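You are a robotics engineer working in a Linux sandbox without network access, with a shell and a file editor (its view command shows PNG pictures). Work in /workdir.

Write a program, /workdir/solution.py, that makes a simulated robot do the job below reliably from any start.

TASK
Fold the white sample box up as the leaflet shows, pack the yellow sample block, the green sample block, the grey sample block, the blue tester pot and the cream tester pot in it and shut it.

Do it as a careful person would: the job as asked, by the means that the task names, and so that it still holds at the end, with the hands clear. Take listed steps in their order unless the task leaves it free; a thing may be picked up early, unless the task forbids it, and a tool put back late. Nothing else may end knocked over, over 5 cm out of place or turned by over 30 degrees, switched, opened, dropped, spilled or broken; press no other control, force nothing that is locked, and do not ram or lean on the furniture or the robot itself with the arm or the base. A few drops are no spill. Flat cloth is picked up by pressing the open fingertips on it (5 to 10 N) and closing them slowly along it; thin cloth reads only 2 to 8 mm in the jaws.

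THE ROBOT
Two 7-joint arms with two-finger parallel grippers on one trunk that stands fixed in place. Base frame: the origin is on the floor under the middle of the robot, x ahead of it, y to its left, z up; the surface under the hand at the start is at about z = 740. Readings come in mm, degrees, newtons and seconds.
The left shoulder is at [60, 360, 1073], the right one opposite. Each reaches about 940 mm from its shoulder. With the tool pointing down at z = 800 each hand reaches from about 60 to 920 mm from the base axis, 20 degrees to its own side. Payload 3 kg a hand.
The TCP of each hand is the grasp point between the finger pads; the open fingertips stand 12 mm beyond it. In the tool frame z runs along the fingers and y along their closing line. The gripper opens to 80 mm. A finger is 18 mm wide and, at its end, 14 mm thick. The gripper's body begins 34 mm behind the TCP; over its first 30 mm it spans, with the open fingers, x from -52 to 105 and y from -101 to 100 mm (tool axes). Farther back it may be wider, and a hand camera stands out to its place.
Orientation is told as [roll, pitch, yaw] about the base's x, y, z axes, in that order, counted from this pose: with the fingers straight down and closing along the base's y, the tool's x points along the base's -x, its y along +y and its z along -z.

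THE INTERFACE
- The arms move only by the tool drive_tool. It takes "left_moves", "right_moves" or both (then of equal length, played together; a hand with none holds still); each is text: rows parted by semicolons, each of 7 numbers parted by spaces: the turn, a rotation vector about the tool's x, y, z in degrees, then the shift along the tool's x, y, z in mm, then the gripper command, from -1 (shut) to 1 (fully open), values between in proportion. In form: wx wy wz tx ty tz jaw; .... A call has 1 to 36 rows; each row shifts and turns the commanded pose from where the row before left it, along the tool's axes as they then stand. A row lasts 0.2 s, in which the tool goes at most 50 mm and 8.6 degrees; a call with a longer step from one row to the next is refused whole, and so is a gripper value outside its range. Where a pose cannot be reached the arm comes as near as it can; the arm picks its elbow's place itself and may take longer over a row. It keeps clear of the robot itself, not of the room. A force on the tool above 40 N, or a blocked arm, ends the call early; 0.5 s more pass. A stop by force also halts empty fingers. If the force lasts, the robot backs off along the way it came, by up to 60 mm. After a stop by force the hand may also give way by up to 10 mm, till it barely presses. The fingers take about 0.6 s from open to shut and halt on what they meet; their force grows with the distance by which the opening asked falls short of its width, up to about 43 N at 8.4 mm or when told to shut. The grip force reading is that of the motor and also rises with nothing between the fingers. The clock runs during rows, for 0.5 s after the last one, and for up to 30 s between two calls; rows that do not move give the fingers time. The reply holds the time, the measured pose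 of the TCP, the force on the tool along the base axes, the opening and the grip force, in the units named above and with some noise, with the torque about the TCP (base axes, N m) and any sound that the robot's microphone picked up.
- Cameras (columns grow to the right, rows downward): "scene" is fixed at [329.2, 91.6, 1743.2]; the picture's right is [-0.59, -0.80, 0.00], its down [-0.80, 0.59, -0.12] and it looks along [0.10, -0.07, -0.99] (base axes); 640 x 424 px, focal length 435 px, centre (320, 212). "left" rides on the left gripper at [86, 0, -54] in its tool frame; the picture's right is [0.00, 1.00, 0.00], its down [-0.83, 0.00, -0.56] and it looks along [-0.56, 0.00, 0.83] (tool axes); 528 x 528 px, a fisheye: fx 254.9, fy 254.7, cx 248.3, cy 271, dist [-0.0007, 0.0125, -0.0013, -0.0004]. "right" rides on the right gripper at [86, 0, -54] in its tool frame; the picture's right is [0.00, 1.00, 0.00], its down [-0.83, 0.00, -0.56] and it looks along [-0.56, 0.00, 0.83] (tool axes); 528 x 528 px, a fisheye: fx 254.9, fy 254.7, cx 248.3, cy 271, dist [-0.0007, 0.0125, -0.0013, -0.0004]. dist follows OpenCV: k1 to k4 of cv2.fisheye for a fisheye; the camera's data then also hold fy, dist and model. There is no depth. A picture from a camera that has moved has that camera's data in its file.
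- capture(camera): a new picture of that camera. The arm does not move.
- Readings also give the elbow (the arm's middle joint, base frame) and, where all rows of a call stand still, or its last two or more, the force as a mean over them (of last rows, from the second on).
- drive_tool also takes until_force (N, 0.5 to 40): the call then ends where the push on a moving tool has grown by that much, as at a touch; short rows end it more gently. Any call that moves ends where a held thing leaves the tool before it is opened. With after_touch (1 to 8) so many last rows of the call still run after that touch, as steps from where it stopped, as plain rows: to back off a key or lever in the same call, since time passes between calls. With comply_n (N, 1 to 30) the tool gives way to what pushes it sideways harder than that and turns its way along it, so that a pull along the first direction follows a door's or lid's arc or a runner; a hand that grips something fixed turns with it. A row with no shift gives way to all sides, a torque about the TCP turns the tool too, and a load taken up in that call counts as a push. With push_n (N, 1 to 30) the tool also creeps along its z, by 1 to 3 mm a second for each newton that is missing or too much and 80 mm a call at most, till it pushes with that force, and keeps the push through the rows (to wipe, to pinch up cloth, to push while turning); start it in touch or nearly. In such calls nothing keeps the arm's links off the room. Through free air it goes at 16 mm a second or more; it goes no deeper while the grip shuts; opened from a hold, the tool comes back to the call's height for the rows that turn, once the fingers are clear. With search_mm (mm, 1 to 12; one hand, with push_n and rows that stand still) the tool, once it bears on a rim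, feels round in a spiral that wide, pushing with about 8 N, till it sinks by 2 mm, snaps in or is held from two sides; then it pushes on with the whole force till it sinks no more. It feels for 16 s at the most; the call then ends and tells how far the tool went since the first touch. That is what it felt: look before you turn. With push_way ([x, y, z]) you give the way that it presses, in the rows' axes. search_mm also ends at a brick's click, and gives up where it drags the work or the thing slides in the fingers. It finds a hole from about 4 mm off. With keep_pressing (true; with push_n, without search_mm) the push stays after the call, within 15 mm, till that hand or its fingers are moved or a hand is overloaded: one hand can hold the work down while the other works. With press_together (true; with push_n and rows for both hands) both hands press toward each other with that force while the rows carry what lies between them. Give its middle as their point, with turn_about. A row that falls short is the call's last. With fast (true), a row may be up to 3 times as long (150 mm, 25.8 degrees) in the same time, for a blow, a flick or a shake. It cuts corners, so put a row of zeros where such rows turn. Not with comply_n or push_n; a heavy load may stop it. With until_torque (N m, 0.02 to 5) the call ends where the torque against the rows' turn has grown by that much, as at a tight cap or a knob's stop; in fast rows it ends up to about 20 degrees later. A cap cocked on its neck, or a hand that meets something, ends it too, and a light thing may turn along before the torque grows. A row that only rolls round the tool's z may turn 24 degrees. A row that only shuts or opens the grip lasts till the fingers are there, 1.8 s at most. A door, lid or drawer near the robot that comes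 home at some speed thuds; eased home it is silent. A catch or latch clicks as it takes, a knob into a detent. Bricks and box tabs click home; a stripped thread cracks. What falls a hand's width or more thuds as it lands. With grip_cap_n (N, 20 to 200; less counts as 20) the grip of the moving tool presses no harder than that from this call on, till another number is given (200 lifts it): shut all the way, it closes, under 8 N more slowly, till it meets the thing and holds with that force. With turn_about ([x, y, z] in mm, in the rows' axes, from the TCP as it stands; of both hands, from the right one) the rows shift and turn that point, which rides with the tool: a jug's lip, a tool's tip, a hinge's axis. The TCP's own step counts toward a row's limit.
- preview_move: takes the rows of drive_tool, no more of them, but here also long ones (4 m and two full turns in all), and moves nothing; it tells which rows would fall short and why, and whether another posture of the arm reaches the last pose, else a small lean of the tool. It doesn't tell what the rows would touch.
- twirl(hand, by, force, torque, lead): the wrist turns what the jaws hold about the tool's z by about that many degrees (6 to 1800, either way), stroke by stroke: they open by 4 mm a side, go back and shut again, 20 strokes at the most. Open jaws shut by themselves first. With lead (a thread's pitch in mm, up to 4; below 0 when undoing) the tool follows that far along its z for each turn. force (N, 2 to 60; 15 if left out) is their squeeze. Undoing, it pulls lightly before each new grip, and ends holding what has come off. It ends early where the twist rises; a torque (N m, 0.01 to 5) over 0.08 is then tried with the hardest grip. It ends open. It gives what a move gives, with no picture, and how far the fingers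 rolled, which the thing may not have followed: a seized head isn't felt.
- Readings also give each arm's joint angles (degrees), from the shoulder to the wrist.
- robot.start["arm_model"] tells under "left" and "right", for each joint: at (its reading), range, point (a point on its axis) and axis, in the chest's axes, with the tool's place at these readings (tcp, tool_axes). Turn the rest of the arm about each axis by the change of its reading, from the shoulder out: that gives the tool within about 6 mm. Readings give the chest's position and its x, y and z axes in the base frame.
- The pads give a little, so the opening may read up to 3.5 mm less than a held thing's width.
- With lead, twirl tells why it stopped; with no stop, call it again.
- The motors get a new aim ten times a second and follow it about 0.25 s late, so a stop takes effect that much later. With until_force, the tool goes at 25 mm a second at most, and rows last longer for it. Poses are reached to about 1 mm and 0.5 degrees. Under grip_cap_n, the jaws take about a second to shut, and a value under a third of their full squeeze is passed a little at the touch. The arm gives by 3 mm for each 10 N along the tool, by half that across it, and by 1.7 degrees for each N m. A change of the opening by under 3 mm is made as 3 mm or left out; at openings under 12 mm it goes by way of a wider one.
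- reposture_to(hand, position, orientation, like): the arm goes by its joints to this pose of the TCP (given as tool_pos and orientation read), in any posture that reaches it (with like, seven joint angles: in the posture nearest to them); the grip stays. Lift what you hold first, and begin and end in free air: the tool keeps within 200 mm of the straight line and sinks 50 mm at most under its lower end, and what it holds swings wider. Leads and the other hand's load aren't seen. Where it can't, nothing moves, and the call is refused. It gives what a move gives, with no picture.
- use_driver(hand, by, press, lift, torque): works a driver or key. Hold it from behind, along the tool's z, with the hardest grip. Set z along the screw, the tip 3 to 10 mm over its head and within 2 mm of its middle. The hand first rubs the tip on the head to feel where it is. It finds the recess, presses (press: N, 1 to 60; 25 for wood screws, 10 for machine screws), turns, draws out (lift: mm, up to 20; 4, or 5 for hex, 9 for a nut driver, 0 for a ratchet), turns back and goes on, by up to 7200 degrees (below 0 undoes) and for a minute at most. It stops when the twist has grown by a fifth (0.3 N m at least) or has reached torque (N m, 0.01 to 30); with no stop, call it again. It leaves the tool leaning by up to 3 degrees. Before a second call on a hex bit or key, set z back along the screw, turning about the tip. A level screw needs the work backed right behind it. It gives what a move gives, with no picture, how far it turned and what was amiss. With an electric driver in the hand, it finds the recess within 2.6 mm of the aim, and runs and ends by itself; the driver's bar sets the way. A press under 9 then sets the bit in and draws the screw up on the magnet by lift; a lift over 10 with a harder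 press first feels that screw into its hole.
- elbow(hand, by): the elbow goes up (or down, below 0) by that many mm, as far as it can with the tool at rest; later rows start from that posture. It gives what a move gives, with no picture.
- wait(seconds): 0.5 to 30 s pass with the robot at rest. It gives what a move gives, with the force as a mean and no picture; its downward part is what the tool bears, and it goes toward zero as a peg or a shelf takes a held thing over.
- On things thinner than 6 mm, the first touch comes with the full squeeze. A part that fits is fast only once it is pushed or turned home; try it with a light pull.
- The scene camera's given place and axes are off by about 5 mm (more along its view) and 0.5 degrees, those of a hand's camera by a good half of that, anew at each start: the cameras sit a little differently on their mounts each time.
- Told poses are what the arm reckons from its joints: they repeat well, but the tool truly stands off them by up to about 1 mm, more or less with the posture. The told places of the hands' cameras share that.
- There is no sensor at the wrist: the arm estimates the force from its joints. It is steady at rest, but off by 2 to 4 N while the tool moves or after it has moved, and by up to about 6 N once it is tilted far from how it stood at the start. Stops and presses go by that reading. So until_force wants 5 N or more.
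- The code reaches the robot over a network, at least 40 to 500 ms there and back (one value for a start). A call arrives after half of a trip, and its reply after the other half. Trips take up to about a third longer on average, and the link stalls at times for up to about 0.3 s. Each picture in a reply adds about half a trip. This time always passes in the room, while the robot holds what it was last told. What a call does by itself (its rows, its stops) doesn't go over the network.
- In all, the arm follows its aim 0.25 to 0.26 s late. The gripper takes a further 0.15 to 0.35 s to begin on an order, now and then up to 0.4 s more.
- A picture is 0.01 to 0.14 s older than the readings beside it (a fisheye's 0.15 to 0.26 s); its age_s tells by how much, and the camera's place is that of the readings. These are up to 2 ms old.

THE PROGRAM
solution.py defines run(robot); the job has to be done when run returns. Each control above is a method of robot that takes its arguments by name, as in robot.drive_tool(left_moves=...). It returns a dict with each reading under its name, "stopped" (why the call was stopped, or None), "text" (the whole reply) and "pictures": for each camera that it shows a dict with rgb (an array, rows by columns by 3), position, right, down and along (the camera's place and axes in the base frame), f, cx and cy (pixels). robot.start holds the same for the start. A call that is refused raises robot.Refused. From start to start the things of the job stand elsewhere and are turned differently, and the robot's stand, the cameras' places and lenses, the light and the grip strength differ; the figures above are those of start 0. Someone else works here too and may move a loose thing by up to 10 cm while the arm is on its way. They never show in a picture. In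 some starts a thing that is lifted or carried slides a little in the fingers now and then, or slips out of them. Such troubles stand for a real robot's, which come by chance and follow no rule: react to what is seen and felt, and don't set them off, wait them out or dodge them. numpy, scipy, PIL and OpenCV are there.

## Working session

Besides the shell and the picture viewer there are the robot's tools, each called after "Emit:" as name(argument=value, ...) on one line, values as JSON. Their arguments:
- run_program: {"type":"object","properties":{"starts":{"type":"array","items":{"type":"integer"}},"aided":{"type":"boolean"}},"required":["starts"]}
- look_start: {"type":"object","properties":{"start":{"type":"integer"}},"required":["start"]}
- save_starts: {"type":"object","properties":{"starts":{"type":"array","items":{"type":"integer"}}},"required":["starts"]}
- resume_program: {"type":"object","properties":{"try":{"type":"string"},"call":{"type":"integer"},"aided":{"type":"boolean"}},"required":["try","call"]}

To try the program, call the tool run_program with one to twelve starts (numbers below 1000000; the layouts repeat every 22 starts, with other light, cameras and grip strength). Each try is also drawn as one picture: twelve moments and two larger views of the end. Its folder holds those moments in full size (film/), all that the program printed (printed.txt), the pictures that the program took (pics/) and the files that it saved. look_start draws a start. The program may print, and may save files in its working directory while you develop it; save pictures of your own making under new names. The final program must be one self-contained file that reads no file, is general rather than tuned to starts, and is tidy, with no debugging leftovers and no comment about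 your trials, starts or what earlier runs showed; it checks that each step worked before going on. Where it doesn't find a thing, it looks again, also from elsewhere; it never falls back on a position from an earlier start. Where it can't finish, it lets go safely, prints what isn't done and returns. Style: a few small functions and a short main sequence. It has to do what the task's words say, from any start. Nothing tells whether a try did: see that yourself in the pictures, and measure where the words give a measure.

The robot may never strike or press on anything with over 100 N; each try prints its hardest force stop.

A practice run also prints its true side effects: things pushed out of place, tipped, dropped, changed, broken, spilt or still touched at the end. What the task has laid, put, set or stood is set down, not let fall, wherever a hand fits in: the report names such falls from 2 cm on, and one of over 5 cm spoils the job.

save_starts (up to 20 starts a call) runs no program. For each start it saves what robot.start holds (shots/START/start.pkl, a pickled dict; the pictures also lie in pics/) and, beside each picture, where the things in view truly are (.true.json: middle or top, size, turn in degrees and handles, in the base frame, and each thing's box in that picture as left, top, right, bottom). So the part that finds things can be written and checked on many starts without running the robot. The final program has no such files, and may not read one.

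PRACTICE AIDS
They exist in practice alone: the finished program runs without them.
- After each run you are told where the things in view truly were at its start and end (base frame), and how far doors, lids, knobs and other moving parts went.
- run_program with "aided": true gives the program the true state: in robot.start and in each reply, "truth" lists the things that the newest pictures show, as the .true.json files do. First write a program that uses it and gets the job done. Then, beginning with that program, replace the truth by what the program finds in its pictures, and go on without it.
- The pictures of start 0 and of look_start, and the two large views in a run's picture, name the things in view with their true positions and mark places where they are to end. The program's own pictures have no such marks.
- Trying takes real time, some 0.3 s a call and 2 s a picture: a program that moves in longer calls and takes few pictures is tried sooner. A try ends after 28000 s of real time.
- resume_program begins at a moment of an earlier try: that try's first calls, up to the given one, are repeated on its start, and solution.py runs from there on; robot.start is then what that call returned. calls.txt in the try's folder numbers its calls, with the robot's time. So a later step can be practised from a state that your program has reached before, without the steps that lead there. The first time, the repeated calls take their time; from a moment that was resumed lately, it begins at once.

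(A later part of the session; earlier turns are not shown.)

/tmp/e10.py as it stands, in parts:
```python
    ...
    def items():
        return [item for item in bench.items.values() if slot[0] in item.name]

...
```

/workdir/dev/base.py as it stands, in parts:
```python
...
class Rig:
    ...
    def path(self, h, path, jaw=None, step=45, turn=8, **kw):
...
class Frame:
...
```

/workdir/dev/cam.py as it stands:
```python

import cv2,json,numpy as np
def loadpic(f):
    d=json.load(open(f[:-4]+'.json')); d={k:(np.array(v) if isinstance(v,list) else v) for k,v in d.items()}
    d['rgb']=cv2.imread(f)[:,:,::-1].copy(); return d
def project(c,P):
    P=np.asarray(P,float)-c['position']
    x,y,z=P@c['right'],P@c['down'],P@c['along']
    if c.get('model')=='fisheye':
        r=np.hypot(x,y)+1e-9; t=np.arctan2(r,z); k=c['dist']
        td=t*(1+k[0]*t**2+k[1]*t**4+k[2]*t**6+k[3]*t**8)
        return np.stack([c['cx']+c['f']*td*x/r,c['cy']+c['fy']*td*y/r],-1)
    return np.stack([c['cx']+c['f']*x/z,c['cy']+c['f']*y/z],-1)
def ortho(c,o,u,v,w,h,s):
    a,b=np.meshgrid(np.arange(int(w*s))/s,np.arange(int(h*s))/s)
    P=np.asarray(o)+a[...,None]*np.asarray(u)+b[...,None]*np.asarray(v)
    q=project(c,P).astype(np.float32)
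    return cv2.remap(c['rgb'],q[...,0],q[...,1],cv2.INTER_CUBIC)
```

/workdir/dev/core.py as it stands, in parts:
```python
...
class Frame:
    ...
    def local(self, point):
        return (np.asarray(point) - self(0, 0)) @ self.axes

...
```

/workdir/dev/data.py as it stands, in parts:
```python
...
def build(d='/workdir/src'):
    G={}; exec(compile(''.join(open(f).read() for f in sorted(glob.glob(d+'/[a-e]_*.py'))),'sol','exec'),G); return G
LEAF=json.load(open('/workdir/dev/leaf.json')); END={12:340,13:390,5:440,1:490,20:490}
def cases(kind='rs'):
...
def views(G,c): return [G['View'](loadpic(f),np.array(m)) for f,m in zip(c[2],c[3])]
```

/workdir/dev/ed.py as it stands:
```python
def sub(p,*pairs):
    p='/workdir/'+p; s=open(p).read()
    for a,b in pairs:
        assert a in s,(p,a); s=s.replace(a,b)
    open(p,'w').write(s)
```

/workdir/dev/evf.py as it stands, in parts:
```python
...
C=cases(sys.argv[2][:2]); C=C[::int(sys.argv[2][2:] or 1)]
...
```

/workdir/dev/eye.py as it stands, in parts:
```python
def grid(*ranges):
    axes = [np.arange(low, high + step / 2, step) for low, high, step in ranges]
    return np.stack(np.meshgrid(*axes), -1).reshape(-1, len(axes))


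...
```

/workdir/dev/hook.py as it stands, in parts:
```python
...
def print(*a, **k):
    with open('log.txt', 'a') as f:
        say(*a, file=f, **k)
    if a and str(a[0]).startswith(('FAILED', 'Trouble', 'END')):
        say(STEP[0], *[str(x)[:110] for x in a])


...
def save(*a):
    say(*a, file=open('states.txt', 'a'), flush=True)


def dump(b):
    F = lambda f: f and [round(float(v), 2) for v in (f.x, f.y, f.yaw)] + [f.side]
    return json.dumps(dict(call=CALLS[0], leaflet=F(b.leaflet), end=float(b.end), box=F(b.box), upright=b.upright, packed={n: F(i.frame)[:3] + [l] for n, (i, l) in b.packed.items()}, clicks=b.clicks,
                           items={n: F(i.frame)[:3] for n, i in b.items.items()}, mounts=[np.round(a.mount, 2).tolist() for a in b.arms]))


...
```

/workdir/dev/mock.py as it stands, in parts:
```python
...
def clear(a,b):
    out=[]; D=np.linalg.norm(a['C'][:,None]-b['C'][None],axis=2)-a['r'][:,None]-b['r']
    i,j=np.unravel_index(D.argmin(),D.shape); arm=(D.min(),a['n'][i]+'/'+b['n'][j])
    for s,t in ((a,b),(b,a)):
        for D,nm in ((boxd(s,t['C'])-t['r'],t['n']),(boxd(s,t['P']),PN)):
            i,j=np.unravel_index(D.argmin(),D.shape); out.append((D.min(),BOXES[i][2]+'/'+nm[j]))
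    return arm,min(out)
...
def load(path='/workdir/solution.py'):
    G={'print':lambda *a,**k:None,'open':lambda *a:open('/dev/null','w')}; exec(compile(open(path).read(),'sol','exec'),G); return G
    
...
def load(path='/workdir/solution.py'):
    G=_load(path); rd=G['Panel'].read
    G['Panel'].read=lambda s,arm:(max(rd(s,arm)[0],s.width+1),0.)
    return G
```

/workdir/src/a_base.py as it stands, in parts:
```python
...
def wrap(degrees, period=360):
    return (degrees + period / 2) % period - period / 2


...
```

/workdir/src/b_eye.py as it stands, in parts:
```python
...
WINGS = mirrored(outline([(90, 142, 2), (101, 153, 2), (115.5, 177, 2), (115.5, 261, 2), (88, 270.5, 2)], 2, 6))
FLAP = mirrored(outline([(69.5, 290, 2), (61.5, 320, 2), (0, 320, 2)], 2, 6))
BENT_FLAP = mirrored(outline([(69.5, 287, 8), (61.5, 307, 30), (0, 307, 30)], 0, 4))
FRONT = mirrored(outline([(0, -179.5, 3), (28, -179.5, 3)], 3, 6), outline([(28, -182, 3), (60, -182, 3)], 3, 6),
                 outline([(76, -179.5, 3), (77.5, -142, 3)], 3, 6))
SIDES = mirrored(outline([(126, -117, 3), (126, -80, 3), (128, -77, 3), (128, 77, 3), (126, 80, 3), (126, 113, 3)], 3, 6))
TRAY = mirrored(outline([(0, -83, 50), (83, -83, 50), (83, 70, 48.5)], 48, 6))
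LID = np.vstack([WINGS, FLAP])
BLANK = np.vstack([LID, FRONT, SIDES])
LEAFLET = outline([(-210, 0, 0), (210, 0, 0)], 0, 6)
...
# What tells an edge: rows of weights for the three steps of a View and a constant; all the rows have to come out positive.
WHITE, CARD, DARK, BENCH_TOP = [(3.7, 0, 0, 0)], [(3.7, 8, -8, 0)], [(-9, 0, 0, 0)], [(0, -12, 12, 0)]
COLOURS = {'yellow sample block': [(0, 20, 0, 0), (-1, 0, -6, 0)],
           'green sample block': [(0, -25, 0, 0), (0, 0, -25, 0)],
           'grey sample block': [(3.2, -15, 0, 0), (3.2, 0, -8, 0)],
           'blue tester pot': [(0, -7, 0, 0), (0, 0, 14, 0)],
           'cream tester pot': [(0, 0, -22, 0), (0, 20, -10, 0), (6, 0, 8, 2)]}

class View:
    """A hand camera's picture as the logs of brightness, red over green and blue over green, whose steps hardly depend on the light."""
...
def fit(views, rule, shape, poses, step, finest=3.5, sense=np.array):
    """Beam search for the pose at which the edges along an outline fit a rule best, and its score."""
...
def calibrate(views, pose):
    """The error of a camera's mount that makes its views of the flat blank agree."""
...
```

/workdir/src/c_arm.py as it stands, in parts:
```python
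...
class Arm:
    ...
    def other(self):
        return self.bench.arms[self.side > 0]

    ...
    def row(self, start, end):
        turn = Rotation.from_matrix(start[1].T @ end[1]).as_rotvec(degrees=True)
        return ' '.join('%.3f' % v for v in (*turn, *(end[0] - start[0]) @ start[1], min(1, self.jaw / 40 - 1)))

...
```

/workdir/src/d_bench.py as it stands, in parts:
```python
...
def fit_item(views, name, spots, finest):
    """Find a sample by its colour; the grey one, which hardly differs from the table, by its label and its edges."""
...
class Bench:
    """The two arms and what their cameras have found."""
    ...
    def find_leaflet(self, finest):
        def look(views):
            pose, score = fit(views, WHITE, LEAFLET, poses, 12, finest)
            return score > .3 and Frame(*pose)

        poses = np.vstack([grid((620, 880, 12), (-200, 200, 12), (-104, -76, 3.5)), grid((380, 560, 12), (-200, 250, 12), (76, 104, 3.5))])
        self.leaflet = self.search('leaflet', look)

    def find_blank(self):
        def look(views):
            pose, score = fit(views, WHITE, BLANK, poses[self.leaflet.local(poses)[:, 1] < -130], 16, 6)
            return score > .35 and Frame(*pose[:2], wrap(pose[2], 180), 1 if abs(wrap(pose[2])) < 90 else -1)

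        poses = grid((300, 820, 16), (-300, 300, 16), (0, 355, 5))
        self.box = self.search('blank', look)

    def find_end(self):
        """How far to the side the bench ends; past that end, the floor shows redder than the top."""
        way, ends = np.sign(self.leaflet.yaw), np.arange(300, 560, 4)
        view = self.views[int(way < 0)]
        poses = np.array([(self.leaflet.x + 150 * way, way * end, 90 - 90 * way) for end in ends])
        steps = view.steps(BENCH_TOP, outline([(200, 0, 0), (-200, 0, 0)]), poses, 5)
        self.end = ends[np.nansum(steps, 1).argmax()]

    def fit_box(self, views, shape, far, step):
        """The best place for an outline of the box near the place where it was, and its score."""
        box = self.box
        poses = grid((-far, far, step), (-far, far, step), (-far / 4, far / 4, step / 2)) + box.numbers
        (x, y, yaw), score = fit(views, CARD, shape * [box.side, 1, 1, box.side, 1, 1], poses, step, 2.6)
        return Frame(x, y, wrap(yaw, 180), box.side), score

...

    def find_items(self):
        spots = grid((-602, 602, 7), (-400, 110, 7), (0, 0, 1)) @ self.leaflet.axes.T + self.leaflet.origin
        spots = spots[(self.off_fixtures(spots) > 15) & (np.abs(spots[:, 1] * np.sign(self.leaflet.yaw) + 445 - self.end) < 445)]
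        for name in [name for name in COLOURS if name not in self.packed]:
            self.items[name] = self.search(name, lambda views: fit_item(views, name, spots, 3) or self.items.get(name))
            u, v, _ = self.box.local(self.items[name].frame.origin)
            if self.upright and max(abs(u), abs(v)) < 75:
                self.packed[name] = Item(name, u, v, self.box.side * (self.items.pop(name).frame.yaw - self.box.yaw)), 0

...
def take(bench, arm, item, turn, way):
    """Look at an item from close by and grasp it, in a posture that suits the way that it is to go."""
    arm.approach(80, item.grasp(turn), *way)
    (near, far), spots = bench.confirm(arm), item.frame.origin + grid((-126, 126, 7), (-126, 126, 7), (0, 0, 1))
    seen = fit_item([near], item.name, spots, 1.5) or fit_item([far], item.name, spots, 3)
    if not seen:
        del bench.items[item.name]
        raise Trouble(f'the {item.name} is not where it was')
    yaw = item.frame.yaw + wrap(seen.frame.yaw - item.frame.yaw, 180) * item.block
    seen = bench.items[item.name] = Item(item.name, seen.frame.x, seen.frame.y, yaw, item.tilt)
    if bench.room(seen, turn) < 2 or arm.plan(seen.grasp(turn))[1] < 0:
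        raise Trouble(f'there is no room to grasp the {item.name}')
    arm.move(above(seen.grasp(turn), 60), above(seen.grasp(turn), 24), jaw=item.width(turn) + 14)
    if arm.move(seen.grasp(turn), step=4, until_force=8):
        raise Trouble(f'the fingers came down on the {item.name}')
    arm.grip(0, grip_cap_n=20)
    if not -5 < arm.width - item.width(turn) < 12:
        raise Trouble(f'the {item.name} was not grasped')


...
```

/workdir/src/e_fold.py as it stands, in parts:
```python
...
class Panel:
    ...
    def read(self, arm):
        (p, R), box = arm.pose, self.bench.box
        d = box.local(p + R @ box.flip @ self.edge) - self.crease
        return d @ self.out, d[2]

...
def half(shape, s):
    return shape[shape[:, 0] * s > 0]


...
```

```bash
cd /workdir && cat >> dev/data.py <<'E'
import re
def surveys(pat='09[1-9]'):
    """(tag, step, first in step, pictures, state, logged box, its error, scores)"""
    out=[]
    for d in sorted(glob.glob('/workdir/runs/%s_start*'%pat)):
        if not os.path.exists(d+'/log.txt') or not open(d+'/log.txt').read().startswith('== 0'): continue
        caps=[int(l.split()[0]) for l in open(d+'/calls.txt') if 'capture' in l]
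        pics=sorted(glob.glob(d+'/pics/*.png'),key=lambda f:int(f.split('/')[-1].split('_')[0]))[::-1][:len(caps)][::-1]; P=dict(zip(caps,pics))
        S={int(l.split()[1]):json.loads(l.split(' ',2)[2]) for l in open(d+'/states.txt')}
        for l in open(d+'/log.txt'):
            if l.startswith('=='): step,first=int(l.split()[1]),True
            m=re.match(r' +call (\d+) box \[(.*?)\] (.*)\((.*?)\)',l)
            if m:
                n=int(m[1]); fs=[P.get(n-2,''),P.get(n,'')]
                if 'left' in fs[0] and 'right' in fs[1]: out.append((d.split('/')[-1].replace('_start',':'),step,first,fs,S[step],np.array(m[2].split(),float),np.array(m[4].split(),float),m[3],n))
                first=False
    return out
def bench(G,c):
    st=c[4]; b=G['Bench'].__new__(G['Bench']); F=G['Frame']; b.leaflet=F(*st['leaflet']); b.end=st['end']; b.box=F(*c[5],st['box'][3]); b.clicks=st['clicks']; b.upright=st['upright']; b.attempt=0
    b.items={n:G['Item'](n,*v) for n,v in st['items'].items()}; b.packed={n:(G['Item'](n,*v[:3]),v[3]) for n,v in st['packed'].items()}
    b.views=[G['View'](loadpic(f),np.array(m)) for f,m in zip(c[3],st['mounts'])]; return b
E
cat > dev/evs.py <<'E'
"""box fits on logged surveys: evs.py EVERY OFFSET 'rule'..."""
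import sys; sys.path[:0]=['/workdir/dev']
from data import *
import warnings,pickle; warnings.simplefilter('ignore')
G=build(); globals().update({k:v for k,v in G.items() if k[:2]!='__'}); rules=[eval(r) for r in sys.argv[3:]]; out=[]
for c in [c for c in surveys() if c[2]][int(sys.argv[2])::int(sys.argv[1])]:
    b=bench(G,c); s=c[1]
    shape=BLANK if s==1 else np.vstack([LID,FRONT,half(SIDES,1)]) if s==2 else np.vstack([LID,FRONT]) if s<8 else LID if s<10 else WINGS if s==10 else half(WINGS,1) if s==11 else BENT_FLAP if s==12 else TRAY
    old=float(c[7].split()[-1].split(':')[1]); row=[]
    if s>8 and s<13 and abs(c[6][1])<5: continue
    for rule in rules:
        G['CARD']=rule; f,sc=b.fit_box(b.views,shape,8,2); d=np.array([f.x,f.y,f.yaw])-c[5]; row.append([sc,*d,*(d+c[6])])
    out.append((c[0],s,old,c[6],row))
pickle.dump((rules,out),open('/tmp/evs%s.pkl'%sys.argv[2],'wb'))
E
cat > dev/evs2.py <<'E'
import pickle,numpy as np
rules,A=pickle.load(open('/tmp/evs0.pkl','rb')); A+=pickle.load(open('/tmp/evs1.pkl','rb'))[1]; np.set_printoptions(suppress=True,linewidth=200)
for name,steps in (('flat',(1,2)),('ears',range(3,8)),('lid',(8,9)),('wings',(10,)),('wing',(11,)),('flap',(12,)),('tray',range(13,19))):
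    B=[a for a in A if a[1] in steps]; O=np.array([a[3] for a in B]); P=lambda v:np.percentile(v,[0,5,50]).round(2); E=lambda e:np.r_[e.std(0),np.abs(e-np.median(e,0)).max(0)].round(1)
    print(name,len(B),'old',P([a[2] for a in B]),E(O))
    for k,r in enumerate(rules):
        M=np.array([a[4][k] for a in B]); print('    ',r,P(M[:,0]),E(M[:,4:]),'shift',np.median(M[:,1:4],0).round(1),B[M[:,0].argmin()][0])
E
time (for o in 0 1; do python3 dev/evs.py 2 $o '[(3.7,0,0,0)]' '[(3.7,4,-4,0)]' '[(3.7,8,-8,0)]' '[(4.5,12,-12,0)]' & done; wait); python3 dev/evs2.py
```

```text
flat 73 old [0.47 0.5  0.67] [1.1 0.9 0.4 2.9 2.2 0.9]
     [(3.7, 0, 0, 0)] [0.47 0.51 0.7 ] [1.  0.9 0.3 2.2 2.1 0.7] shift [-0.1  0.1  0. ] 095:1014
     [(3.7, 4, -4, 0)] [0.48 0.51 0.71] [1.  0.9 0.3 2.8 2.1 0.7] shift [-0.1  0.   0. ] 095:1014
     [(3.7, 8, -8, 0)] [0.47 0.52 0.71] [1.1 0.9 0.3 2.6 2.1 0.7] shift [-0.1  0.   0. ] 096:1046
     [(4.5, 12, -12, 0)] [0.52 0.56 0.79] [1.1 0.9 0.3 2.6 2.1 0.8] shift [-0.1  0.   0. ] 096:1046
ears 175 old [0.53 0.6  0.76] [0.8 0.8 0.3 3.  2.1 0.9]
     [(3.7, 0, 0, 0)] [0.59 0.67 0.75] [0.8 0.7 0.3 3.  2.2 0.9] shift [0. 0. 0.] 096:1046
     [(3.7, 4, -4, 0)] [0.61 0.67 0.76] [0.8 0.7 0.3 3.  2.2 0.9] shift [0. 0. 0.] 096:1046
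     [(3.7, 8, -8, 0)] [0.62 0.68 0.76] [0.8 0.7 0.3 3.  2.2 0.9] shift [0. 0. 0.] 096:1046
     [(4.5, 12, -12, 0)] [0.68 0.74 0.83] [0.8 0.8 0.3 3.  2.2 0.8] shift [0. 0. 0.] 096:1046
lid 70 old [0.25 0.36 0.78] [ 1.6 13.2  0.3  3.6 21.   0.8]
     [(3.7, 0, 0, 0)] [0.55 0.66 0.76] [ 1.6 13.4  0.4  5.3 21.4  0.8] shift [-0.1 -0.1  0.1] 096:1046
     [(3.7, 4, -4, 0)] [0.57 0.67 0.77] [ 1.6 13.3  0.4  5.  21.2  0.9] shift [-0.1 -0.1  0. ] 096:1046
     [(3.7, 8, -8, 0)] [0.58 0.68 0.79] [ 1.6 13.3  0.4  4.7 21.2  0.9] shift [-0.1 -0.1  0. ] 096:1046
     [(4.5, 12, -12, 0)] [0.65 0.75 0.86] [ 1.6 13.3  0.4  4.5 21.3  0.9] shift [ 0.  -0.1  0. ] 096:1046
wings 35 old [0.24 0.66 0.79] [ 2.6 18.6  0.6 11.3 38.5  2.5]
     [(3.7, 0, 0, 0)] [0.52 0.69 0.78] [ 1.8 19.   0.4  5.6 40.5  0.8] shift [-0.1  0.   0. ] 096:1046
     [(3.7, 4, -4, 0)] [0.54 0.7  0.8 ] [ 1.8 19.   0.4  5.4 40.4  0.7] shift [-0.1  0.  -0. ] 096:1046
     [(3.7, 8, -8, 0)] [0.55 0.69 0.81] [ 1.7 19.   0.4  5.  40.4  0.7] shift [-0.1  0.  -0. ] 096:1046
     [(4.5, 12, -12, 0)] [0.64 0.75 0.87] [ 1.7 19.   0.4  5.  40.4  0.7] shift [-0.1  0.  -0. ] 096:1046
wing 35 old [0.27 0.55 0.77] [ 2.3 17.7  0.6  9.8 37.5  2.3]
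     [(3.7, 0, 0, 0)] [0.52 0.69 0.76] [ 2.  17.7  0.5  4.4 37.4  0.9] shift [-0.6 -0.2  0.1] 096:1046
     [(3.7, 4, -4, 0)] [0.55 0.7  0.77] [ 1.8 17.8  0.5  3.9 37.2  1. ] shift [-0.6 -0.1  0. ] 096:1046
     [(3.7, 8, -8, 0)] [0.56 0.7  0.78] [ 1.9 17.7  0.5  4.3 37.4  1. ] shift [-0.4 -0.1  0. ] 096:1046
     [(4.5, 12, -12, 0)] [0.66 0.78 0.85] [ 1.7 17.8  0.5  4.1 37.4  1. ] shift [-0.4 -0.1  0. ] 096:1046
flap 33 old [0.27 0.3  0.76] [ 2.3 15.1  0.6  7.3 33.2  1.9]
     [(3.7, 0, 0, 0)] [0.59 0.63 0.81] [ 3.  16.9  0.7 11.  36.2  2.8] shift [ 0.1 -1.4 -0.1] 092:1012
     [(3.7, 4, -4, 0)] [0.65 0.67 0.79] [ 2.5 16.7  0.6 10.2 35.8  2.6] shift [-0.2 -1.  -0. ] 092:1012
     [(3.7, 8, -8, 0)] [0.65 0.68 0.77] [ 2.1 16.2  0.6  7.6 35.3  2.1] shift [-0.4 -0.5 -0.1] 096:1024
     [(4.5, 12, -12, 0)] [0.68 0.72 0.83] [ 2.1 16.1  0.6  6.7 35.   1.9] shift [-0.4 -0.4 -0. ] 096:1024
tray 194 old [0.48 0.62 0.8 ] [1.4 1.6 0.4 4.8 4.8 1.2]
     [(3.7, 0, 0, 0)] [0.17 0.31 0.47] [4.1 1.5 0.6 7.2 4.4 1.9] shift [-2.6 -0.4 -0.1] 095:1018
     [(3.7, 4, -4, 0)] [0.31 0.45 0.6 ] [3.  1.6 0.5 6.  4.8 1.3] shift [-1.8 -0.2 -0. ] 095:1018
     [(3.7, 8, -8, 0)] [0.49 0.55 0.7 ] [2.2 1.6 0.4 5.5 4.3 0.9] shift [-0.8 -0.1  0. ] 095:1018
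     [(4.5, 12, -12, 0)] [0.6  0.64 0.8 ] [1.9 1.9 0.4 5.2 4.4 1.1] shift [-0.4  0.   0.1] 096:1054
real	2m33.943s
user	5m0.798s
sys	0m1.272s
```

```bash
cd /workdir && sed -i 's/for c in \[c for c in surveys() if c\[2\]\]/for c in [c for c in surveys() if c[2] and c[1]>=int(os.environ.get("FROM",0))]/' dev/evs.py && sed -i "s/    print(name,len(B),'old'/    if not B: continue\n    print(name,len(B),'old'/; s/O=np.array(\[a\[3\] for a in B\]);/O=np.array([a[3] for a in B]);/" dev/evs2.py && time (for o in 0 1; do FROM=12 python3 dev/evs.py 2 $o '[(3.7,12,-12,0)]' '[(3.7,16,-16,0)]' '[(3,14,-14,0)]' '[(3.7,24,-8,0)]' '[(3.7,0,-20,0)]' '[(3.7,22,-22,0)]' & done; wait); python3 dev/evs2.py; sed -n '/^class View/,/^def fit/p' bak/src_ctx15b/b_eye.py | grep -A4 "def card"
```

```text
flap 33 old [0.27 0.3  0.76] [ 2.3 15.1  0.6  7.3 33.2  1.9]
     [(3.7, 12, -12, 0)] [0.57 0.63 0.76] [ 2.4 15.6  0.7  7.4 34.   2.1] shift [-0.2  0.1 -0. ] 096:1024
     [(3.7, 16, -16, 0)] [0.53 0.54 0.76] [ 2.3 15.   0.6  8.  32.6  2.3] shift [-0.4  0.2 -0. ] 096:1054
     [(3, 14, -14, 0)] [0.42 0.49 0.69] [ 2.7 14.5  0.7  7.6 31.6  2. ] shift [-0.2  0.2 -0. ] 096:1054
     [(3.7, 24, -8, 0)] [0.55 0.62 0.78] [ 2.1 15.2  0.6  6.5 33.1  1.9] shift [-0.4  0.2 -0. ] 096:1024
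     [(3.7, 0, -20, 0)] [0.54 0.57 0.73] [ 2.8 15.7  0.7  7.9 34.   2.4] shift [-0.2  0.1 -0. ] 096:1024
     [(3.7, 22, -22, 0)] [0.48 0.54 0.77] [ 2.9 14.3  0.7  7.8 30.3  2. ] shift [ 0.   0.1 -0. ] 096:1054
tray 194 old [0.48 0.62 0.8 ] [1.4 1.6 0.4 4.8 4.8 1.2]
     [(3.7, 12, -12, 0)] [0.56 0.62 0.78] [1.6 1.6 0.4 4.9 4.  1.1] shift [ 0.  -0.1  0. ] 096:1054
     [(3.7, 16, -16, 0)] [0.53 0.69 0.82] [1.3 1.6 0.4 4.6 3.9 1.2] shift [ 0.1  0.  -0. ] 096:1054
     [(3, 14, -14, 0)] [0.51 0.64 0.77] [1.2 1.5 0.4 4.6 6.  1.1] shift [ 0.2  0.  -0. ] 096:1054
     [(3.7, 24, -8, 0)] [0.57 0.67 0.82] [1.3 1.7 0.4 4.6 4.  1.2] shift [0. 0. 0.] 096:1054
     [(3.7, 0, -20, 0)] [0.53 0.6  0.75] [1.7 1.5 0.4 5.1 3.8 1.2] shift [-0.1  0.   0. ] 096:1054
     [(3.7, 22, -22, 0)] [0.48 0.71 0.87] [1.2 1.8 0.4 4.2 5.9 1.1] shift [ 0.5  0.1 -0.1] 096:1054
    def card(self):
        """High on the card's white faces and on its brown cut edges."""
        return self.white() + self.hue @ [5, -5]

    def pale(self):
real	1m20.728s
user	2m33.240s
sys	0m0.603s
```

```bash
cd /workdir && sed -i 's/\[(3.7, 8, -8, 0)\], \[(-9/[(3.7, 20, -8, 0)], [(-9/' src/b_eye.py && grep -n "^WHITE" src/b_eye.py && cat > dev/evg.py <<'E'
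"""right and wrong shapes on logged surveys"""
import sys; sys.path[:0]=['/workdir/dev']
from data import *
import warnings,pickle; warnings.simplefilter('ignore')
G=build(); globals().update({k:v for k,v in G.items() if k[:2]!='__'}); R={}
def add(k,v,c): R.setdefault(k,[]).append((round(v,2),c[0]+'/%d'%c[8]))
S=[c for c in surveys() if c[2]]; S=[c for c in S if c[1]<14 or c[1]==18]
for i,c in enumerate(S[int(sys.argv[1])::2]):
    b=bench(G,c); s=c[1]; f=lambda shape,far=8,step=2:b.fit_box(b.views,shape,far,step)[1]; tipped=abs(c[6][1])>5
    if s==8: add('8 TRAY there',f(TRAY,4),c); add('8 LID',f(LID),c)
    if s==9 and tipped: add('9 TRAY gone',f(TRAY,4),c); add('9 FLAP there',f(FLAP,4),c); add('9 LID',f(LID),c); add('9 TRAY far',f(TRAY,120,8),c); add('9 BENT far',f(BENT_FLAP,120,8),c)
    if s==10 and tipped: add('10 FLAP gone',f(FLAP,4),c); add('10 WINGS',f(WINGS),c)
    if s==11 and tipped: add('11 half',f(half(WINGS,1)),c); add('11 half-wrong',f(half(WINGS,1),120,8)-f(half(WINGS,1)),c)
    if s==12 and tipped: add('12 BENT',f(BENT_FLAP),c); add('12 BENT far-near',f(BENT_FLAP,120,8)-f(BENT_FLAP),c); add('12 TRAY far',f(TRAY,120,8),c)
    if s in(13,18): add('13 TRAY',f(TRAY),c); add('13 BENT far',f(BENT_FLAP,120,8),c); add('13 BENT far - TRAY',R['13 BENT far'][-1][0]-R['13 TRAY'][-1][0],c); add('13 TRAY far-near',f(TRAY,120,8)-f(TRAY),c)
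    if s==1: add('1 BLANK',f(BLANK),c)
    if s==2: add('2 BLANK',f(np.vstack([LID,FRONT,half(SIDES,1)])),c)
    if s in (3,7): add('3 LID+FRONT',f(np.vstack([LID,FRONT])),c)
pickle.dump(R,open('/tmp/evg%s.pkl'%sys.argv[1],'wb'))
E
time (python3 dev/evg.py 0 & python3 dev/evg.py 1; wait); python3 - <<'E'
import pickle
A,B=[pickle.load(open('/tmp/evg%d.pkl'%k,'rb')) for k in (0,1)]
for k in sorted({*A,*B}):
    r=sorted(A.get(k,[])+B.get(k,[])); F=lambda x:'%.2f@%s'%x; print(k,len(r),*map(F,r[:2]),'|',round(r[len(r)//2][0],2),'|',*map(F,r[-2:]))
E
```

```text
33:WHITE, CARD, DARK, BENCH_TOP = [(3.7, 0, 0, 0)], [(3.7, 20, -8, 0)], [(-9, 0, 0, 0)], [(0, -12, 12, 0)]
1 BLANK 37 0.45@096:1046/44 0.50@095:1014/44 | 0.65 | 0.81@096:1057/44 0.85@096:1047/44
10 FLAP gone 35 -0.07@096:1047/575 -0.06@091:10/592 | 0.01 | 0.08@095:1035/673 0.08@096:1054/602
10 WINGS 35 0.59@096:1046/615 0.62@095:1016/427 | 0.82 | 0.89@092:1012/513 0.89@097:1083/792
11 half 35 0.61@096:1046/680 0.71@095:1039/954 | 0.8 | 0.87@097:1083/858 0.88@092:1012/559
11 half-wrong 35 0.00@091:10/638 -0.00@091:18/571 | -0.0 | -0.00@097:1101/868 -0.00@097:1105/864
12 BENT 33 0.57@096:1024/833 0.61@096:1039/925 | 0.78 | 0.90@091:9/647 0.91@095:1016/519
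12 BENT far-near 33 -0.00@091:10/707 -0.00@091:18/618 | -0.0 | -0.00@097:1101/956 0.00@097:1105/929
12 TRAY far 33 0.24@092:1002/891 0.24@092:1005/683 | 0.31 | 0.40@097:1083/923 0.40@097:1105/929
13 BENT far 63 0.12@092:1009/690 0.15@092:1007/641 | 0.35 | 0.45@097:1083/1178 0.50@095:1014/944
13 BENT far - TRAY 63 -0.77@092:1009/690 -0.71@091:9/667 | -0.44 | -0.29@096:1054/919 -0.24@096:1046/963
13 TRAY 63 0.58@096:1054/751 0.62@096:1054/919 | 0.8 | 0.91@092:1012/647 0.91@096:1032/771
13 TRAY far-near 63 0.00@091:10/727 0.00@091:10/876 | 0.0 | -0.00@097:1105/1139 0.00@097:1105/949
2 BLANK 36 0.56@096:1046/153 0.63@096:1054/109 | 0.77 | 0.86@095:1016/89 0.87@092:1012/175
3 LID+FRONT 70 0.64@096:1024/324 0.65@096:1046/436 | 0.79 | 0.86@095:1016/270 0.86@096:1047/415
8 LID 35 0.61@096:1046/497 0.66@096:1024/566 | 0.8 | 0.87@095:1014/496 0.87@095:1016/330
8 TRAY there 35 0.57@096:1046/497 0.63@096:1054/508 | 0.81 | 0.88@097:1068/529 0.88@097:1083/657
9 BENT far 35 0.35@092:1003/547 0.36@096:1024/638 | 0.4 | 0.44@096:1057/584 0.46@097:1083/749
9 FLAP there 35 0.66@096:1046/572 0.70@096:1024/638 | 0.8 | 0.87@096:1047/532 0.89@097:1083/749
9 LID 35 0.62@096:1046/572 0.68@095:1016/384 | 0.81 | 0.88@096:1047/532 0.89@097:1083/749
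9 TRAY far 35 0.24@095:1014/569 0.24@096:1054/559 | 0.3 | 0.37@097:1105/756 0.40@095:1016/384
9 TRAY gone 35 -0.08@092:1009/535 -0.04@091:18/483 | 0.04 | 0.11@096:1061/717 0.13@097:1083/749
real	3m21.783s
user	5m59.279s
sys	0m29.531s
```

```bash
cd /workdir && cat > dev/evr.py <<'E'
"""get_ready on logged pictures"""
import sys; sys.path[:0]=['/workdir/dev']
from data import *
import warnings,pickle; warnings.simplefilter('ignore')
G=build(); globals().update({k:v for k,v in G.items() if k[:2]!='__'}); S=[]; f0=fit
def f(*a,**k):
    r=f0(*a,**k); S.append(r[1]); return r
G['fit']=f
for c in cases('r')[int(sys.argv[1])::2]:
    d=os.path.dirname(c[2][0]); fs=sorted(glob.glob(d+'/*.png'),key=lambda f:int(f.split('/')[-1].split('_')[0]))[3:5]
    b=Bench.__new__(Bench); b.leaflet=None; b.arms=[]; b.views=[View(loadpic(f),np.zeros(6)) for f in fs]; S.clear(); T=truth.load(c[1])['white sample box']
    try:
        b.find_leaflet(8); b.find_end(); b.find_blank()
        ms=[calibrate([first,*[View(loadpic(f),np.zeros(6)) for f in c[4][3*k:3*k+3]]],b.box.numbers) for k,first in enumerate(b.views)]
        b.find_leaflet(4); b.views=[View(loadpic(f),m) for f,m in zip(c[2],ms)]; box,s=b.fit_box(b.views,BLANK,8,2)
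        b.views=views(G,c); box0,s0=b.fit_box(b.views,BLANK,8,2)
    except Trouble as e: print(c[0],e,np.round(S,2)); continue
    E=lambda box:np.round([box.x-T['centre'][0],box.y-T['centre'][1],wrap(box.yaw-T['yaw'],180)],1)
    print(c[0],c[1],*np.round(S,2),'L',np.abs(b.leaflet.numbers-LEAF[str(c[1])]).max().round(),'end',b.end,*E(box),*E(box0),flush=True)
E
time (python3 dev/evr.py 0 > /tmp/r0 & python3 dev/evr.py 1 > /tmp/r1; wait); cat /tmp/r0 /tmp/r1 | python3 -c "
import sys,numpy as np
L=[l.split() for l in sys.stdin]; print(*[' '.join(l) for l in L if len(l)!=17],sep='\n'); L=[l for l in L if len(l)==17]; print(len(L))
for k,n in ((2,'leaf'),(3,'blank'),(4,'leaf2'),(5,'box')): print(n,*['%s:%s'%(l[0],l[k]) for l in sorted(L,key=lambda l:float(l[k]))[:5]])
print('leaf err',*['%s:%s'%(l[0],l[8]) for l in sorted(L,key=lambda l:-float(l[8]))[:5]])
for y in (1,5,12,13,20): print(y,[l[10] for l in L if int(l[1])==y])
print('front',sorted(int(l[10]) for l in L if int(l[1]) not in (1,5,12,13,20)))
M=np.array([l[11:] for l in L],float); print(M.mean(0).round(2),M.std(0).round(2),abs(M).max(0))"
```

```text
34
leaf r1003:0.8 r1018:0.81 r1012:0.85 r1009:0.86 r18:0.86
blank r1019:0.37 r1014:0.4 r9:0.43 r1012:0.44 r1016:0.46
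leaf2 r1018:0.79 r8:0.83 r18:0.85 r1012:0.87 r3:0.9
box r1046:0.45 r1076:0.45 r1019:0.5 r1014:0.51 r1012:0.53
leaf err r18:24.0 r1018:13.0 r1005:11.0 r3:6.0 r20:4.0
1 ['480', '488', '488', '488', '488']
5 ['436', '432', '436', '436', '440']
12 ['344', '344', '336', '340', '336']
13 ['388', '380', '384']
20 ['484', '484', '496', '492']
front [340, 340, 392, 392, 392, 440, 440, 440, 440, 440, 440, 492]
[-0.35 -0.45  0.09 -0.36 -0.51  0.09] [1.27 1.03 0.34 1.31 1.02 0.34] [2.9 3.  0.7 2.8 3.  0.7]
real	2m55.600s
user	5m21.101s
sys	0m19.210s
```

```bash
cd /workdir && cat > dev/evr2.py <<'E'
import sys; sys.path[:0]=['/workdir/dev']
from data import *
import warnings,pickle; warnings.simplefilter('ignore')
G=build(); globals().update({k:v for k,v in G.items() if k[:2]!='__'})
for c in [c for c in cases('r') if c[0] in 'r1019 r1014 r9 r1012 r1046 r1076 r18 r1018'.split()][int(sys.argv[1])::2]:
    d=os.path.dirname(c[2][0]); fs=sorted(glob.glob(d+'/*.png'),key=lambda f:int(f.split('/')[-1].split('_')[0]))[3:5]
    V=[View(loadpic(f),np.zeros(6)) for f in fs]; T=truth.load(c[1])['white sample box']; L=Frame(*LEAF[str(c[1])]); o=[]
    poses = grid((300, 820, 16), (-300, 300, 16), (0, 355, 5)); poses=poses[L.local(poses)[:, 1] < -130]
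    near=(np.linalg.norm(poses[:,:2]-T['centre'][:2],axis=1)<40)&(abs(wrap(poses[:,2]-T['yaw'],180))<15)
    for rule in ([(3.7,0,0,0)],[(7,0,0,0)],CARD,[(6,20,-8,0)]):
        p,s=fit(V,rule,BLANK,poses,16,6); o.append('%.2f(%d)/%.2f'%(s,np.linalg.norm(p[:2]-T['centre'][:2]),fit(V,rule,BLANK,poses[~near],16,6)[1]))
    poses = np.vstack([grid((620, 880, 12), (-200, 200, 12), (-104, -76, 3.5)), grid((380, 560, 12), (-200, 250, 12), (76, 104, 3.5))])
    print(c[0],*o,[(fit(V,rule,LEAFLET,poses,12,4)[0]-LEAF[str(c[1])]).round().tolist() for rule in (WHITE,[(7,0,0,0)],CARD)],[l.strip() for l in open(d+'/../log.txt') if 'leaflet' in l][-1],LEAF[str(c[1])])
E
time (python3 dev/evr2.py 0 & python3 dev/evr2.py 1; wait)
```

```text
r1046 0.77(4)/0.40 0.91(5)/0.47 0.70(4)/0.38 0.83(5)/0.38 [[-4.0, 4.0, -0.0], [-4.0, 4.0, -0.0], [-4.0, 5.0, 0.0]] leaflet [446.6  -0.7  98.3] 9.6 [447, -2, 98.0]
r1018 0.86(1)/0.37 0.98(2)/0.45 0.90(2)/0.40 0.98(2)/0.45 [[4.0, 11.0, -1.0], [4.0, 11.0, -0.0], [4.0, 10.0, -1.0]] leaflet [853.2 100.8 -82.5] 8.1 [849, 88, -82]
r1012 0.44(1)/0.24 0.50(3)/0.28 0.47(1)/0.26 0.49(3)/0.28 [[0.0, -3.0, 0.0], [1.0, -3.0, 0.0], [0.0, -3.0, 0.0]] leaflet [715.2  29.7 -93.7] 9.0 [715, 31, -94.0]
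r18 0.53(4)/0.27 0.62(5)/0.35 0.57(3)/0.30 0.62(5)/0.35 [[5.0, -29.0, 0.0], [5.0, -30.0, 0.0], [5.0, -30.0, 0.0]] leaflet [ 749.4 -173.6  -83.9] 8.7 [745, -150, -84]
r1076 0.91(3)/0.42 0.99(2)/0.51 0.53(5)/0.24 0.83(5)/0.34 [[-2.0, 2.0, -1.0], [-3.0, 3.0, -1.0], [-3.0, -1.0, -1.0]] leaflet [447.1 149.3  92.7] 10.0 [447, 149, 93.0]
r1019 0.37(2)/0.24 0.41(2)/0.28 0.39(2)/0.27 0.41(2)/0.29 [[-5.0, 2.0, 2.0], [-4.0, 2.0, 2.0], [-5.0, 2.0, 1.0]] leaflet [707.4 102.1 -90.6] 9.6 [709, 98, -92]
r1014 0.40(3)/0.21 0.45(2)/0.26 0.42(2)/0.23 0.45(2)/0.26 [[-1.0, -3.0, 1.0], [-0.0, -3.0, 1.0], [-1.0, -3.0, 1.0]] leaflet [701.4 -27.1 -86.6] 9.3 [701, -27, -87.0]
r9 0.43(2)/0.26 0.47(2)/0.30 0.44(2)/0.28 0.47(2)/0.30 [[0.0, 2.0, -0.0], [1.0, 2.0, 0.0], [0.0, 1.0, -0.0]] leaflet [702.7  57.4 -85. ] 9.6 [703, 57, -85.0]
real	1m39.713s
user	2m48.580s
sys	0m22.951s
```

```bash
cd /workdir && python3 - <<'E'
import sys; sys.path[:0]=['dev']
from ed import sub
sub('src/b_eye.py',("[(0, 0, -22, 0), (0, 20, -10, 0), (6, 0, 8, 2)]","[(0, 15, -25, 0), (6, 0, 8, 2)]"))
sub('src/d_bench.py',('''    def find_items(self):
''','''    def find_item(self, views, name, spots, finest):
        """Look for a sample at those of the spots that no other one takes up."""
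        packed = [self.box(*other.frame.origin[:2], 0) for other, _ in self.packed.values()]
        for place in packed + [other.frame.origin for other in self.items.values() if other.name != name]:
            spots = spots[np.linalg.norm(spots - place, axis=1) > 25]
        return fit_item(views, name, spots, finest)

    def find_items(self):
'''),('lambda views: fit_item(views, name, spots, 3) or','lambda views: self.find_item(views, name, spots, 3) or'),
('seen = fit_item([near], item.name, spots, 1.5) or fit_item([far], item.name, spots, 3)','seen = bench.find_item([near], item.name, spots, 1.5) or bench.find_item([far], item.name, spots, 3)'))
sub('dev/evf.py',("    near=[v","    for k in list(COLOURS)[:list(COLOURS).index(n)]:\n        if k in T: spots=spots[np.linalg.norm(spots[:,:2]-T[k]['centre'][:2],axis=1)>25]\n    d=np.linalg.norm(spots-t,axis=1)\n    near=[v"))
E
time ( (python3 dev/evf.py cream rs '[(0,15,-25,0),(6,0,8,2)]' '[(1,15,-25,0),(6,0,8,2)]';  python3 dev/evf.py blue rs; python3 dev/evf.py grey rs2) & (python3 dev/evf.py yellow rs3; python3 dev/evf.py green rs3); wait)
```

```text
[(0, 15, -25, 0), (6, 0, 8, 2)] 
  true r1016:0.52 s3350:0.72 r1079:0.79 s3318:0.85 s3107:0.86 s3180:0.87 
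  false s18:0.74 [581. 393.] s21:0.73 [588. 392.] s3340:0.71 [576. 400.] r1079:0.69 [610. 205.] s3100:0.67 yellow s20:0.67 green 
[(1, 15, -25, 0), (6, 0, 8, 2)] 
  true r1016:0.79 s3350:0.83 s3107:0.90 r1079:0.93 s3151:0.93 s3063:0.93 
  false s18:0.74 [581. 393.] s21:0.73 [588. 392.] s3340:0.72 [576. 400.] s20:0.68 green  s3100:0.67 yellow s3122:0.67 [572. 350.]
[(0, 20, 0, 0), (-1, 0, -6, 0)] 
  true s3300:0.82 s3100:0.84 s3308:0.84 s3166:0.84 s3316:0.86 s8:0.86 
  false r18:0.29 [604. 398.] s3137:0.22 cream  s3343:0.22 [611. 393.] s11:0.21 [668. 167.] s3331:0.21 [594. 124.] s3166:0.21 [678. 490.]
[(0, -7, 0, 0), (0, 0, 14, 0)] 
  true s28:0.72 s18:0.74 s3317:0.75 s30:0.78 s3303:0.79 s3311:0.80 
  false s3037:0.38 [890. 480.] r1032:0.26 [545. 187.] s3122:0.26 [825. 488.] s20:0.26 [543. 185.] s3144:0.23 [806. 489.] s18:0.22 [657. 431.]
[(3.2, -15, 0, 0), (3.2, 0, -8, 0)] 
  true s3306:0.80 s3350:0.80 s18:0.84 r1005:0.86 r1061:0.87 s3333:0.87 
  false s32:0.55 [569.  80.] s3310:0.50 [564.  66.] s3059:0.49 [481.  -2.] s38:0.49 [ 700. -140.] s10:0.48 [562.  56.] s3321:0.48 [654.  63.]
[(0, -25, 0, 0), (0, 0, -25, 0)] 
  true r1018:0.66 s3328:0.70 s8:0.74 s3331:0.78 r8:0.80 r18:0.87 
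  false s3304:0.17 [608.  80.] s3019:0.17 [ 700. -184.] s3085:0.16 [ 701. -183.] s3166:0.15 [559. 336.] s3331:0.14 [596.  49.] s8:0.13 [723. 115.]
real	4m16.382s
user	7m25.875s
sys	0m49.795s
```

```bash
cd /workdir && sed -i 's/axis=1) > 25\]$/axis=1) > 36]/' src/d_bench.py && grep -n "> 36\]" src/d_bench.py; sed -i 's/\[(0, 15, -25, 0), (6, 0, 8, 2)\]/[(1, 15, -25, 0), (6, 0, 8, 2)]/' src/b_eye.py; sed -i 's/axis=1)>25\]/axis=1)>36]/' dev/evf.py; python3 - <<'E'
import sys; sys.path[:0]=['/workdir/dev']
from data import *
from PIL import Image,ImageDraw
G=build(); C={c[0]:c for c in cases('rs')}; W=Image.new('RGB',(528*3,340))
for i,(k,p) in enumerate((('s18',(581,393)),('s3340',(576,400)),('r1079',(610,205)))):
    c=C[k]; v=views(G,c)[0]; im=Image.open(c[2][0]).convert('RGB'); l=v.lens
    x,y,z=(np.array([*p,759])-v.place)@v.axes; r=np.hypot(x,y); t=np.arctan2(r,z)/r; u,w=l['cx']+l['f']*t*x,l['cy']+l['fy']*t*y
    ImageDraw.Draw(im).ellipse((u-22,w-22,u+22,w+22),outline='red'); W.paste(im,(528*i,0))
W.save('/tmp/a.png')
E
```

```text
184:            spots = spots[np.linalg.norm(spots - place, axis=1) > 36]
```

View /tmp/a.png

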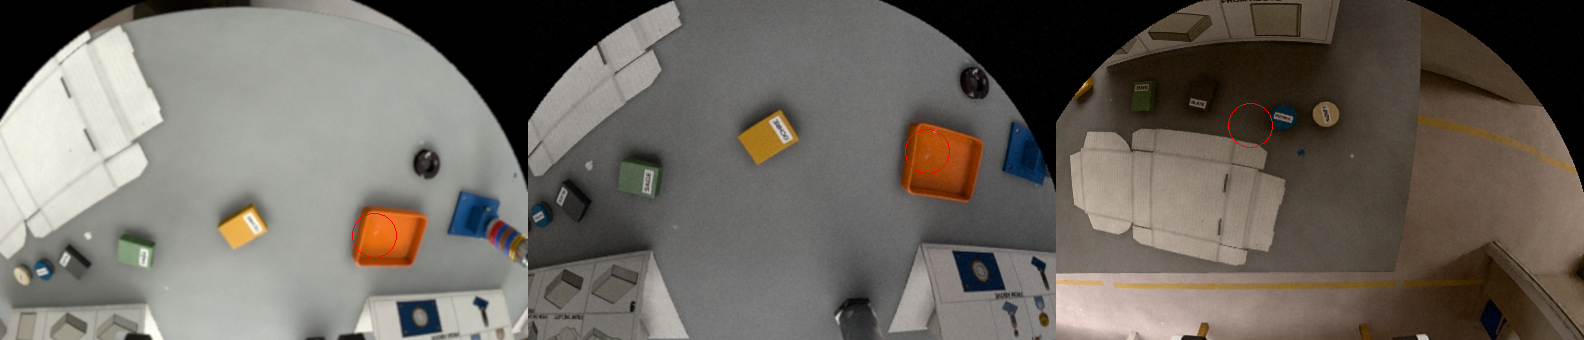

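```bash
cd /workdir && cat > dev/evh.py <<'E'
"""find_items on logged surveys; shut check"""
import sys; sys.path[:0]=['/workdir/dev']
from data import *
import warnings,pickle,time; warnings.simplefilter('ignore')
G=build(); globals().update({k:v for k,v in G.items() if k[:2]!='__'}); S=[]; f0=fit
def f(*a,**k):
    r=f0(*a,**k); a[1] is not DARK and S.append(r[1]); return r
G['fit']=f; A=[c for c in surveys('09[5-9]') if c[2]]; k=int(sys.argv[1])
if sys.argv[2]=='items':
  for c in A[k*5::11]:
    b=bench(G,c); old=b.items; b.items={}; b.arms=[]; S.clear(); o=[]
    if not old: continue
    try: b.find_items()
    except Trouble as e: o.append(str(e))
    for i,n in enumerate(old):
        if n in b.items:
            d=np.linalg.norm(b.items[n].frame.origin-old[n].frame.origin); y=abs(wrap(b.items[n].frame.yaw-old[n].frame.yaw,180))*old[n].block; s=max(S[2*i:2*i+2])
            if d>7 or y>8 or s<.7: o.append('%s d%.0f y%.0f s%.2f'%(n[:5],d,y,s))
    print(c[0],c[1],*o,end='; ' if not o else '\n',flush=True)
else:
  R=[]
  for c in [c for c in surveys() if c[2] and c[1]==18][k::2]:
    b=bench(G,c); inside=b.box.origin + grid((-63, 63, 7), (-63, 63, 7), (0, 0, 1)); row=[]
    d=os.path.dirname(c[3][0]); fs=sorted(glob.glob(d+'/*.png'),key=lambda f:int(f.split('/')[-1].split('_')[0]))[-3:-1]
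    last=[x for x in surveys(c[0][:3]) if x[0]==c[0]][-1]
    for V,box in ((b.views,b.box),([View(loadpic(f),np.array(m)) for f,m in zip(fs,c[4]['mounts'])],Frame(*last[5]))):
        for n in ('yellow sample block', 'blue tester pot'): S.clear(); fit_item(V,n,box.origin + grid((-63, 63, 7), (-63, 63, 7), (0, 0, 1)),3); row.append(max(S))
    R.append(row)
  R=np.array(R); print('open',np.sort(R[:,:2].max(1))[:4].round(2),'shut',np.sort(R[:,2:].max(1))[-4:].round(2))
E
time ( (python3 dev/evh.py 0 items; python3 dev/evh.py 0 shut) > /tmp/h0 & (python3 dev/evh.py 1 items; python3 dev/evh.py 1 shut) >/tmp/h1; wait); cat /tmp/h0 /tmp/h1
```

```text
095:1014 12; 095:1016 5; 095:1016 16; 095:1018 9 green d1 y1 s0.68
095:1019 2; 095:1019 13; 095:1032 4; 095:1035 4; 095:1035 15; 095:1039 8; 096:1024 8; 096:1032 12; 096:1039 5; 096:1039 16; 096:1046 9; 096:1047 4; 096:1047 15; 096:1054 8; 096:1057 12 the yellow sample block is not to be seen
096:1061 6; 096:1061 17; 097:1068 10; 097:1069 3; 097:1069 14; 097:1083 6; 097:1083 17; 097:1090 10; 097:1101 4; 097:1101 15; 097:1105 8; open [0.84 0.85 0.87 0.9 ] shut [0.33 0.33 0.34 0.35]
095:1014 6; 095:1014 17; 095:1016 10; 095:1018 3 green d1 y0 s0.66
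095:1018 14 green d1 y1 s0.67
095:1019 7; 095:1032 9; 095:1035 9; 095:1039 2; 096:1024 2; 096:1024 13; 096:1032 6; 096:1032 17; 096:1039 10; 096:1046 3; 096:1046 14; 096:1047 9; 096:1054 2; 096:1054 13; 096:1057 6 the yellow sample block is not to be seen
096:1057 17 the green sample block is not to be seen
096:1061 11; 097:1068 4; 097:1068 15; 097:1069 8; 097:1083 11; 097:1090 4; 097:1090 15; 097:1101 9; 097:1105 2; 097:1105 13; open [0.83 0.89 0.91 0.92] shut [0.33 0.34 0.36 0.36]
real	3m11.175s
user	5m23.497s
sys	0m39.216s
```

```bash
cd /workdir && sed -i 's/\[(0, -25, 0, 0), (0, 0, -25, 0)\]/[(0, -40, 0, 0), (0, 0, -40, 0)]/' src/b_eye.py && python3 - <<'E'
import sys; sys.path[:0]=['/workdir/dev']
from data import *
from PIL import Image,ImageDraw
G=build(); C={(c[0],c[1]):c for c in surveys('096') if c[2]}; W=Image.new('RGB',(528*4,340))
for j,(s,n) in enumerate(((6,'yellow sample block'),(17,'green sample block'))):
    c=C['096:1057',s]; b=bench(G,c); p=b.items[n].frame.origin+[0,0,18]; print(p)
    for i,v in enumerate(b.views):
        im=Image.open(c[3][i]).convert('RGB'); l=v.lens
        x,y,z=(p-v.place)@v.axes; r=np.hypot(x,y); t=np.arctan2(r,z)/r; u,w=l['cx']+l['f']*t*x,l['cy']+l['fy']*t*y
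        ImageDraw.Draw(im).ellipse((u-25,w-25,u+25,w+25),outline='red'); W.paste(im,(528*(2*j+i),0))
W.save('/tmp/a.png')
E
./pq 96 1057 13 17 | grep -v " box " | cut -c1-150
```

```text
[ 345.31 -283.33  758.  ]
[ 389.   -324.66  758.  ]
== 13 pack a sample t=1875 cpu=234
 took yellow left 54.3 yellow(1.5 0.8 -0.4)
== 14 pack a sample t=1982 cpu=254
 !! 827 ['take:695', 'g:1391'] stopped in row 2 (right hand): the arm was blocked; the commanded pose [] [-4, 14, 11, 92, -3, 74, 7] [-38, 17, 29, 153
Trouble: the right arm was held up
 took green right 54.3 green(0.6 1.3 0.4)
Trouble: the spot is not free
 took green right 55.2 green(0.8 1.5 0.4)
Trouble: the spot is not free
 took grey left 54.3 grey(1.9 0.4 0.3)
== 15 pack a sample t=2206 cpu=294
 took green right 54.3 green(0.5 1.3 -0.7)
 !! 929 ['put:710', 'g:1391'] stopped in row 9 (right hand): the force on the tool passed its limit [] [0, 13, 7, 93, -2, 74, 7] [-5, 13, 5, 165, -25,
Trouble: the right arm was held up
 items 3 green(68.5 -43.7 12.3)
Trouble: the fingers came down on the green
Trouble: the fingers came down on the green
 slot pot [-29 41 90] 0
 took blue left 40.5 blue(-1.8 -0.5 5.3)
== 16 pack a sample t=2398 cpu=324
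 slot block [48 -14 0] 0
Trouble: the fingers came down on the green
 slot block [48 -14 0] 0
Trouble: the fingers came down on the green
 slot block [48 -14 0] 0
Trouble: the fingers came down on the green
 slot pot [31 45 62] 0
 took cream left 40.8 cream(-0.0 -0.6 -23.9)
== 17 pack a sample t=2572 cpu=351
 slot block [-48 -14 0] 1
Trouble: the fingers came down on the green
 slot block [-48 -14 0] 1
Trouble: the fingers came down on the green
 slot block [-48 -14 0] 1
Trouble: the fingers came down on the green
 slot block [-48 -14 0] 1
Trouble: the fingers came down on the green
 slot block [-48 -14 0] 1
Trouble: the fingers came down on the green
 slot block [-48 -14 0] 1
Trouble: the fingers came down on the green
 slot block [-48 -14 0] 1
Trouble: the fingers came down on the green
 slot block [-48 -14 0] 1
Trouble: the fingers came down on the green
 slot block [-48 -14 0] 1
Trouble: the fingers came down on the green
FAILED AssertionError() []

END 1257 rfe=90 rbe=87 rs=91 lfe=90 ls=89 lbe=85 fw=89 iw=89 wt=90 tilt=0 bw=35 lf=51 rlw=88 llw=89
```

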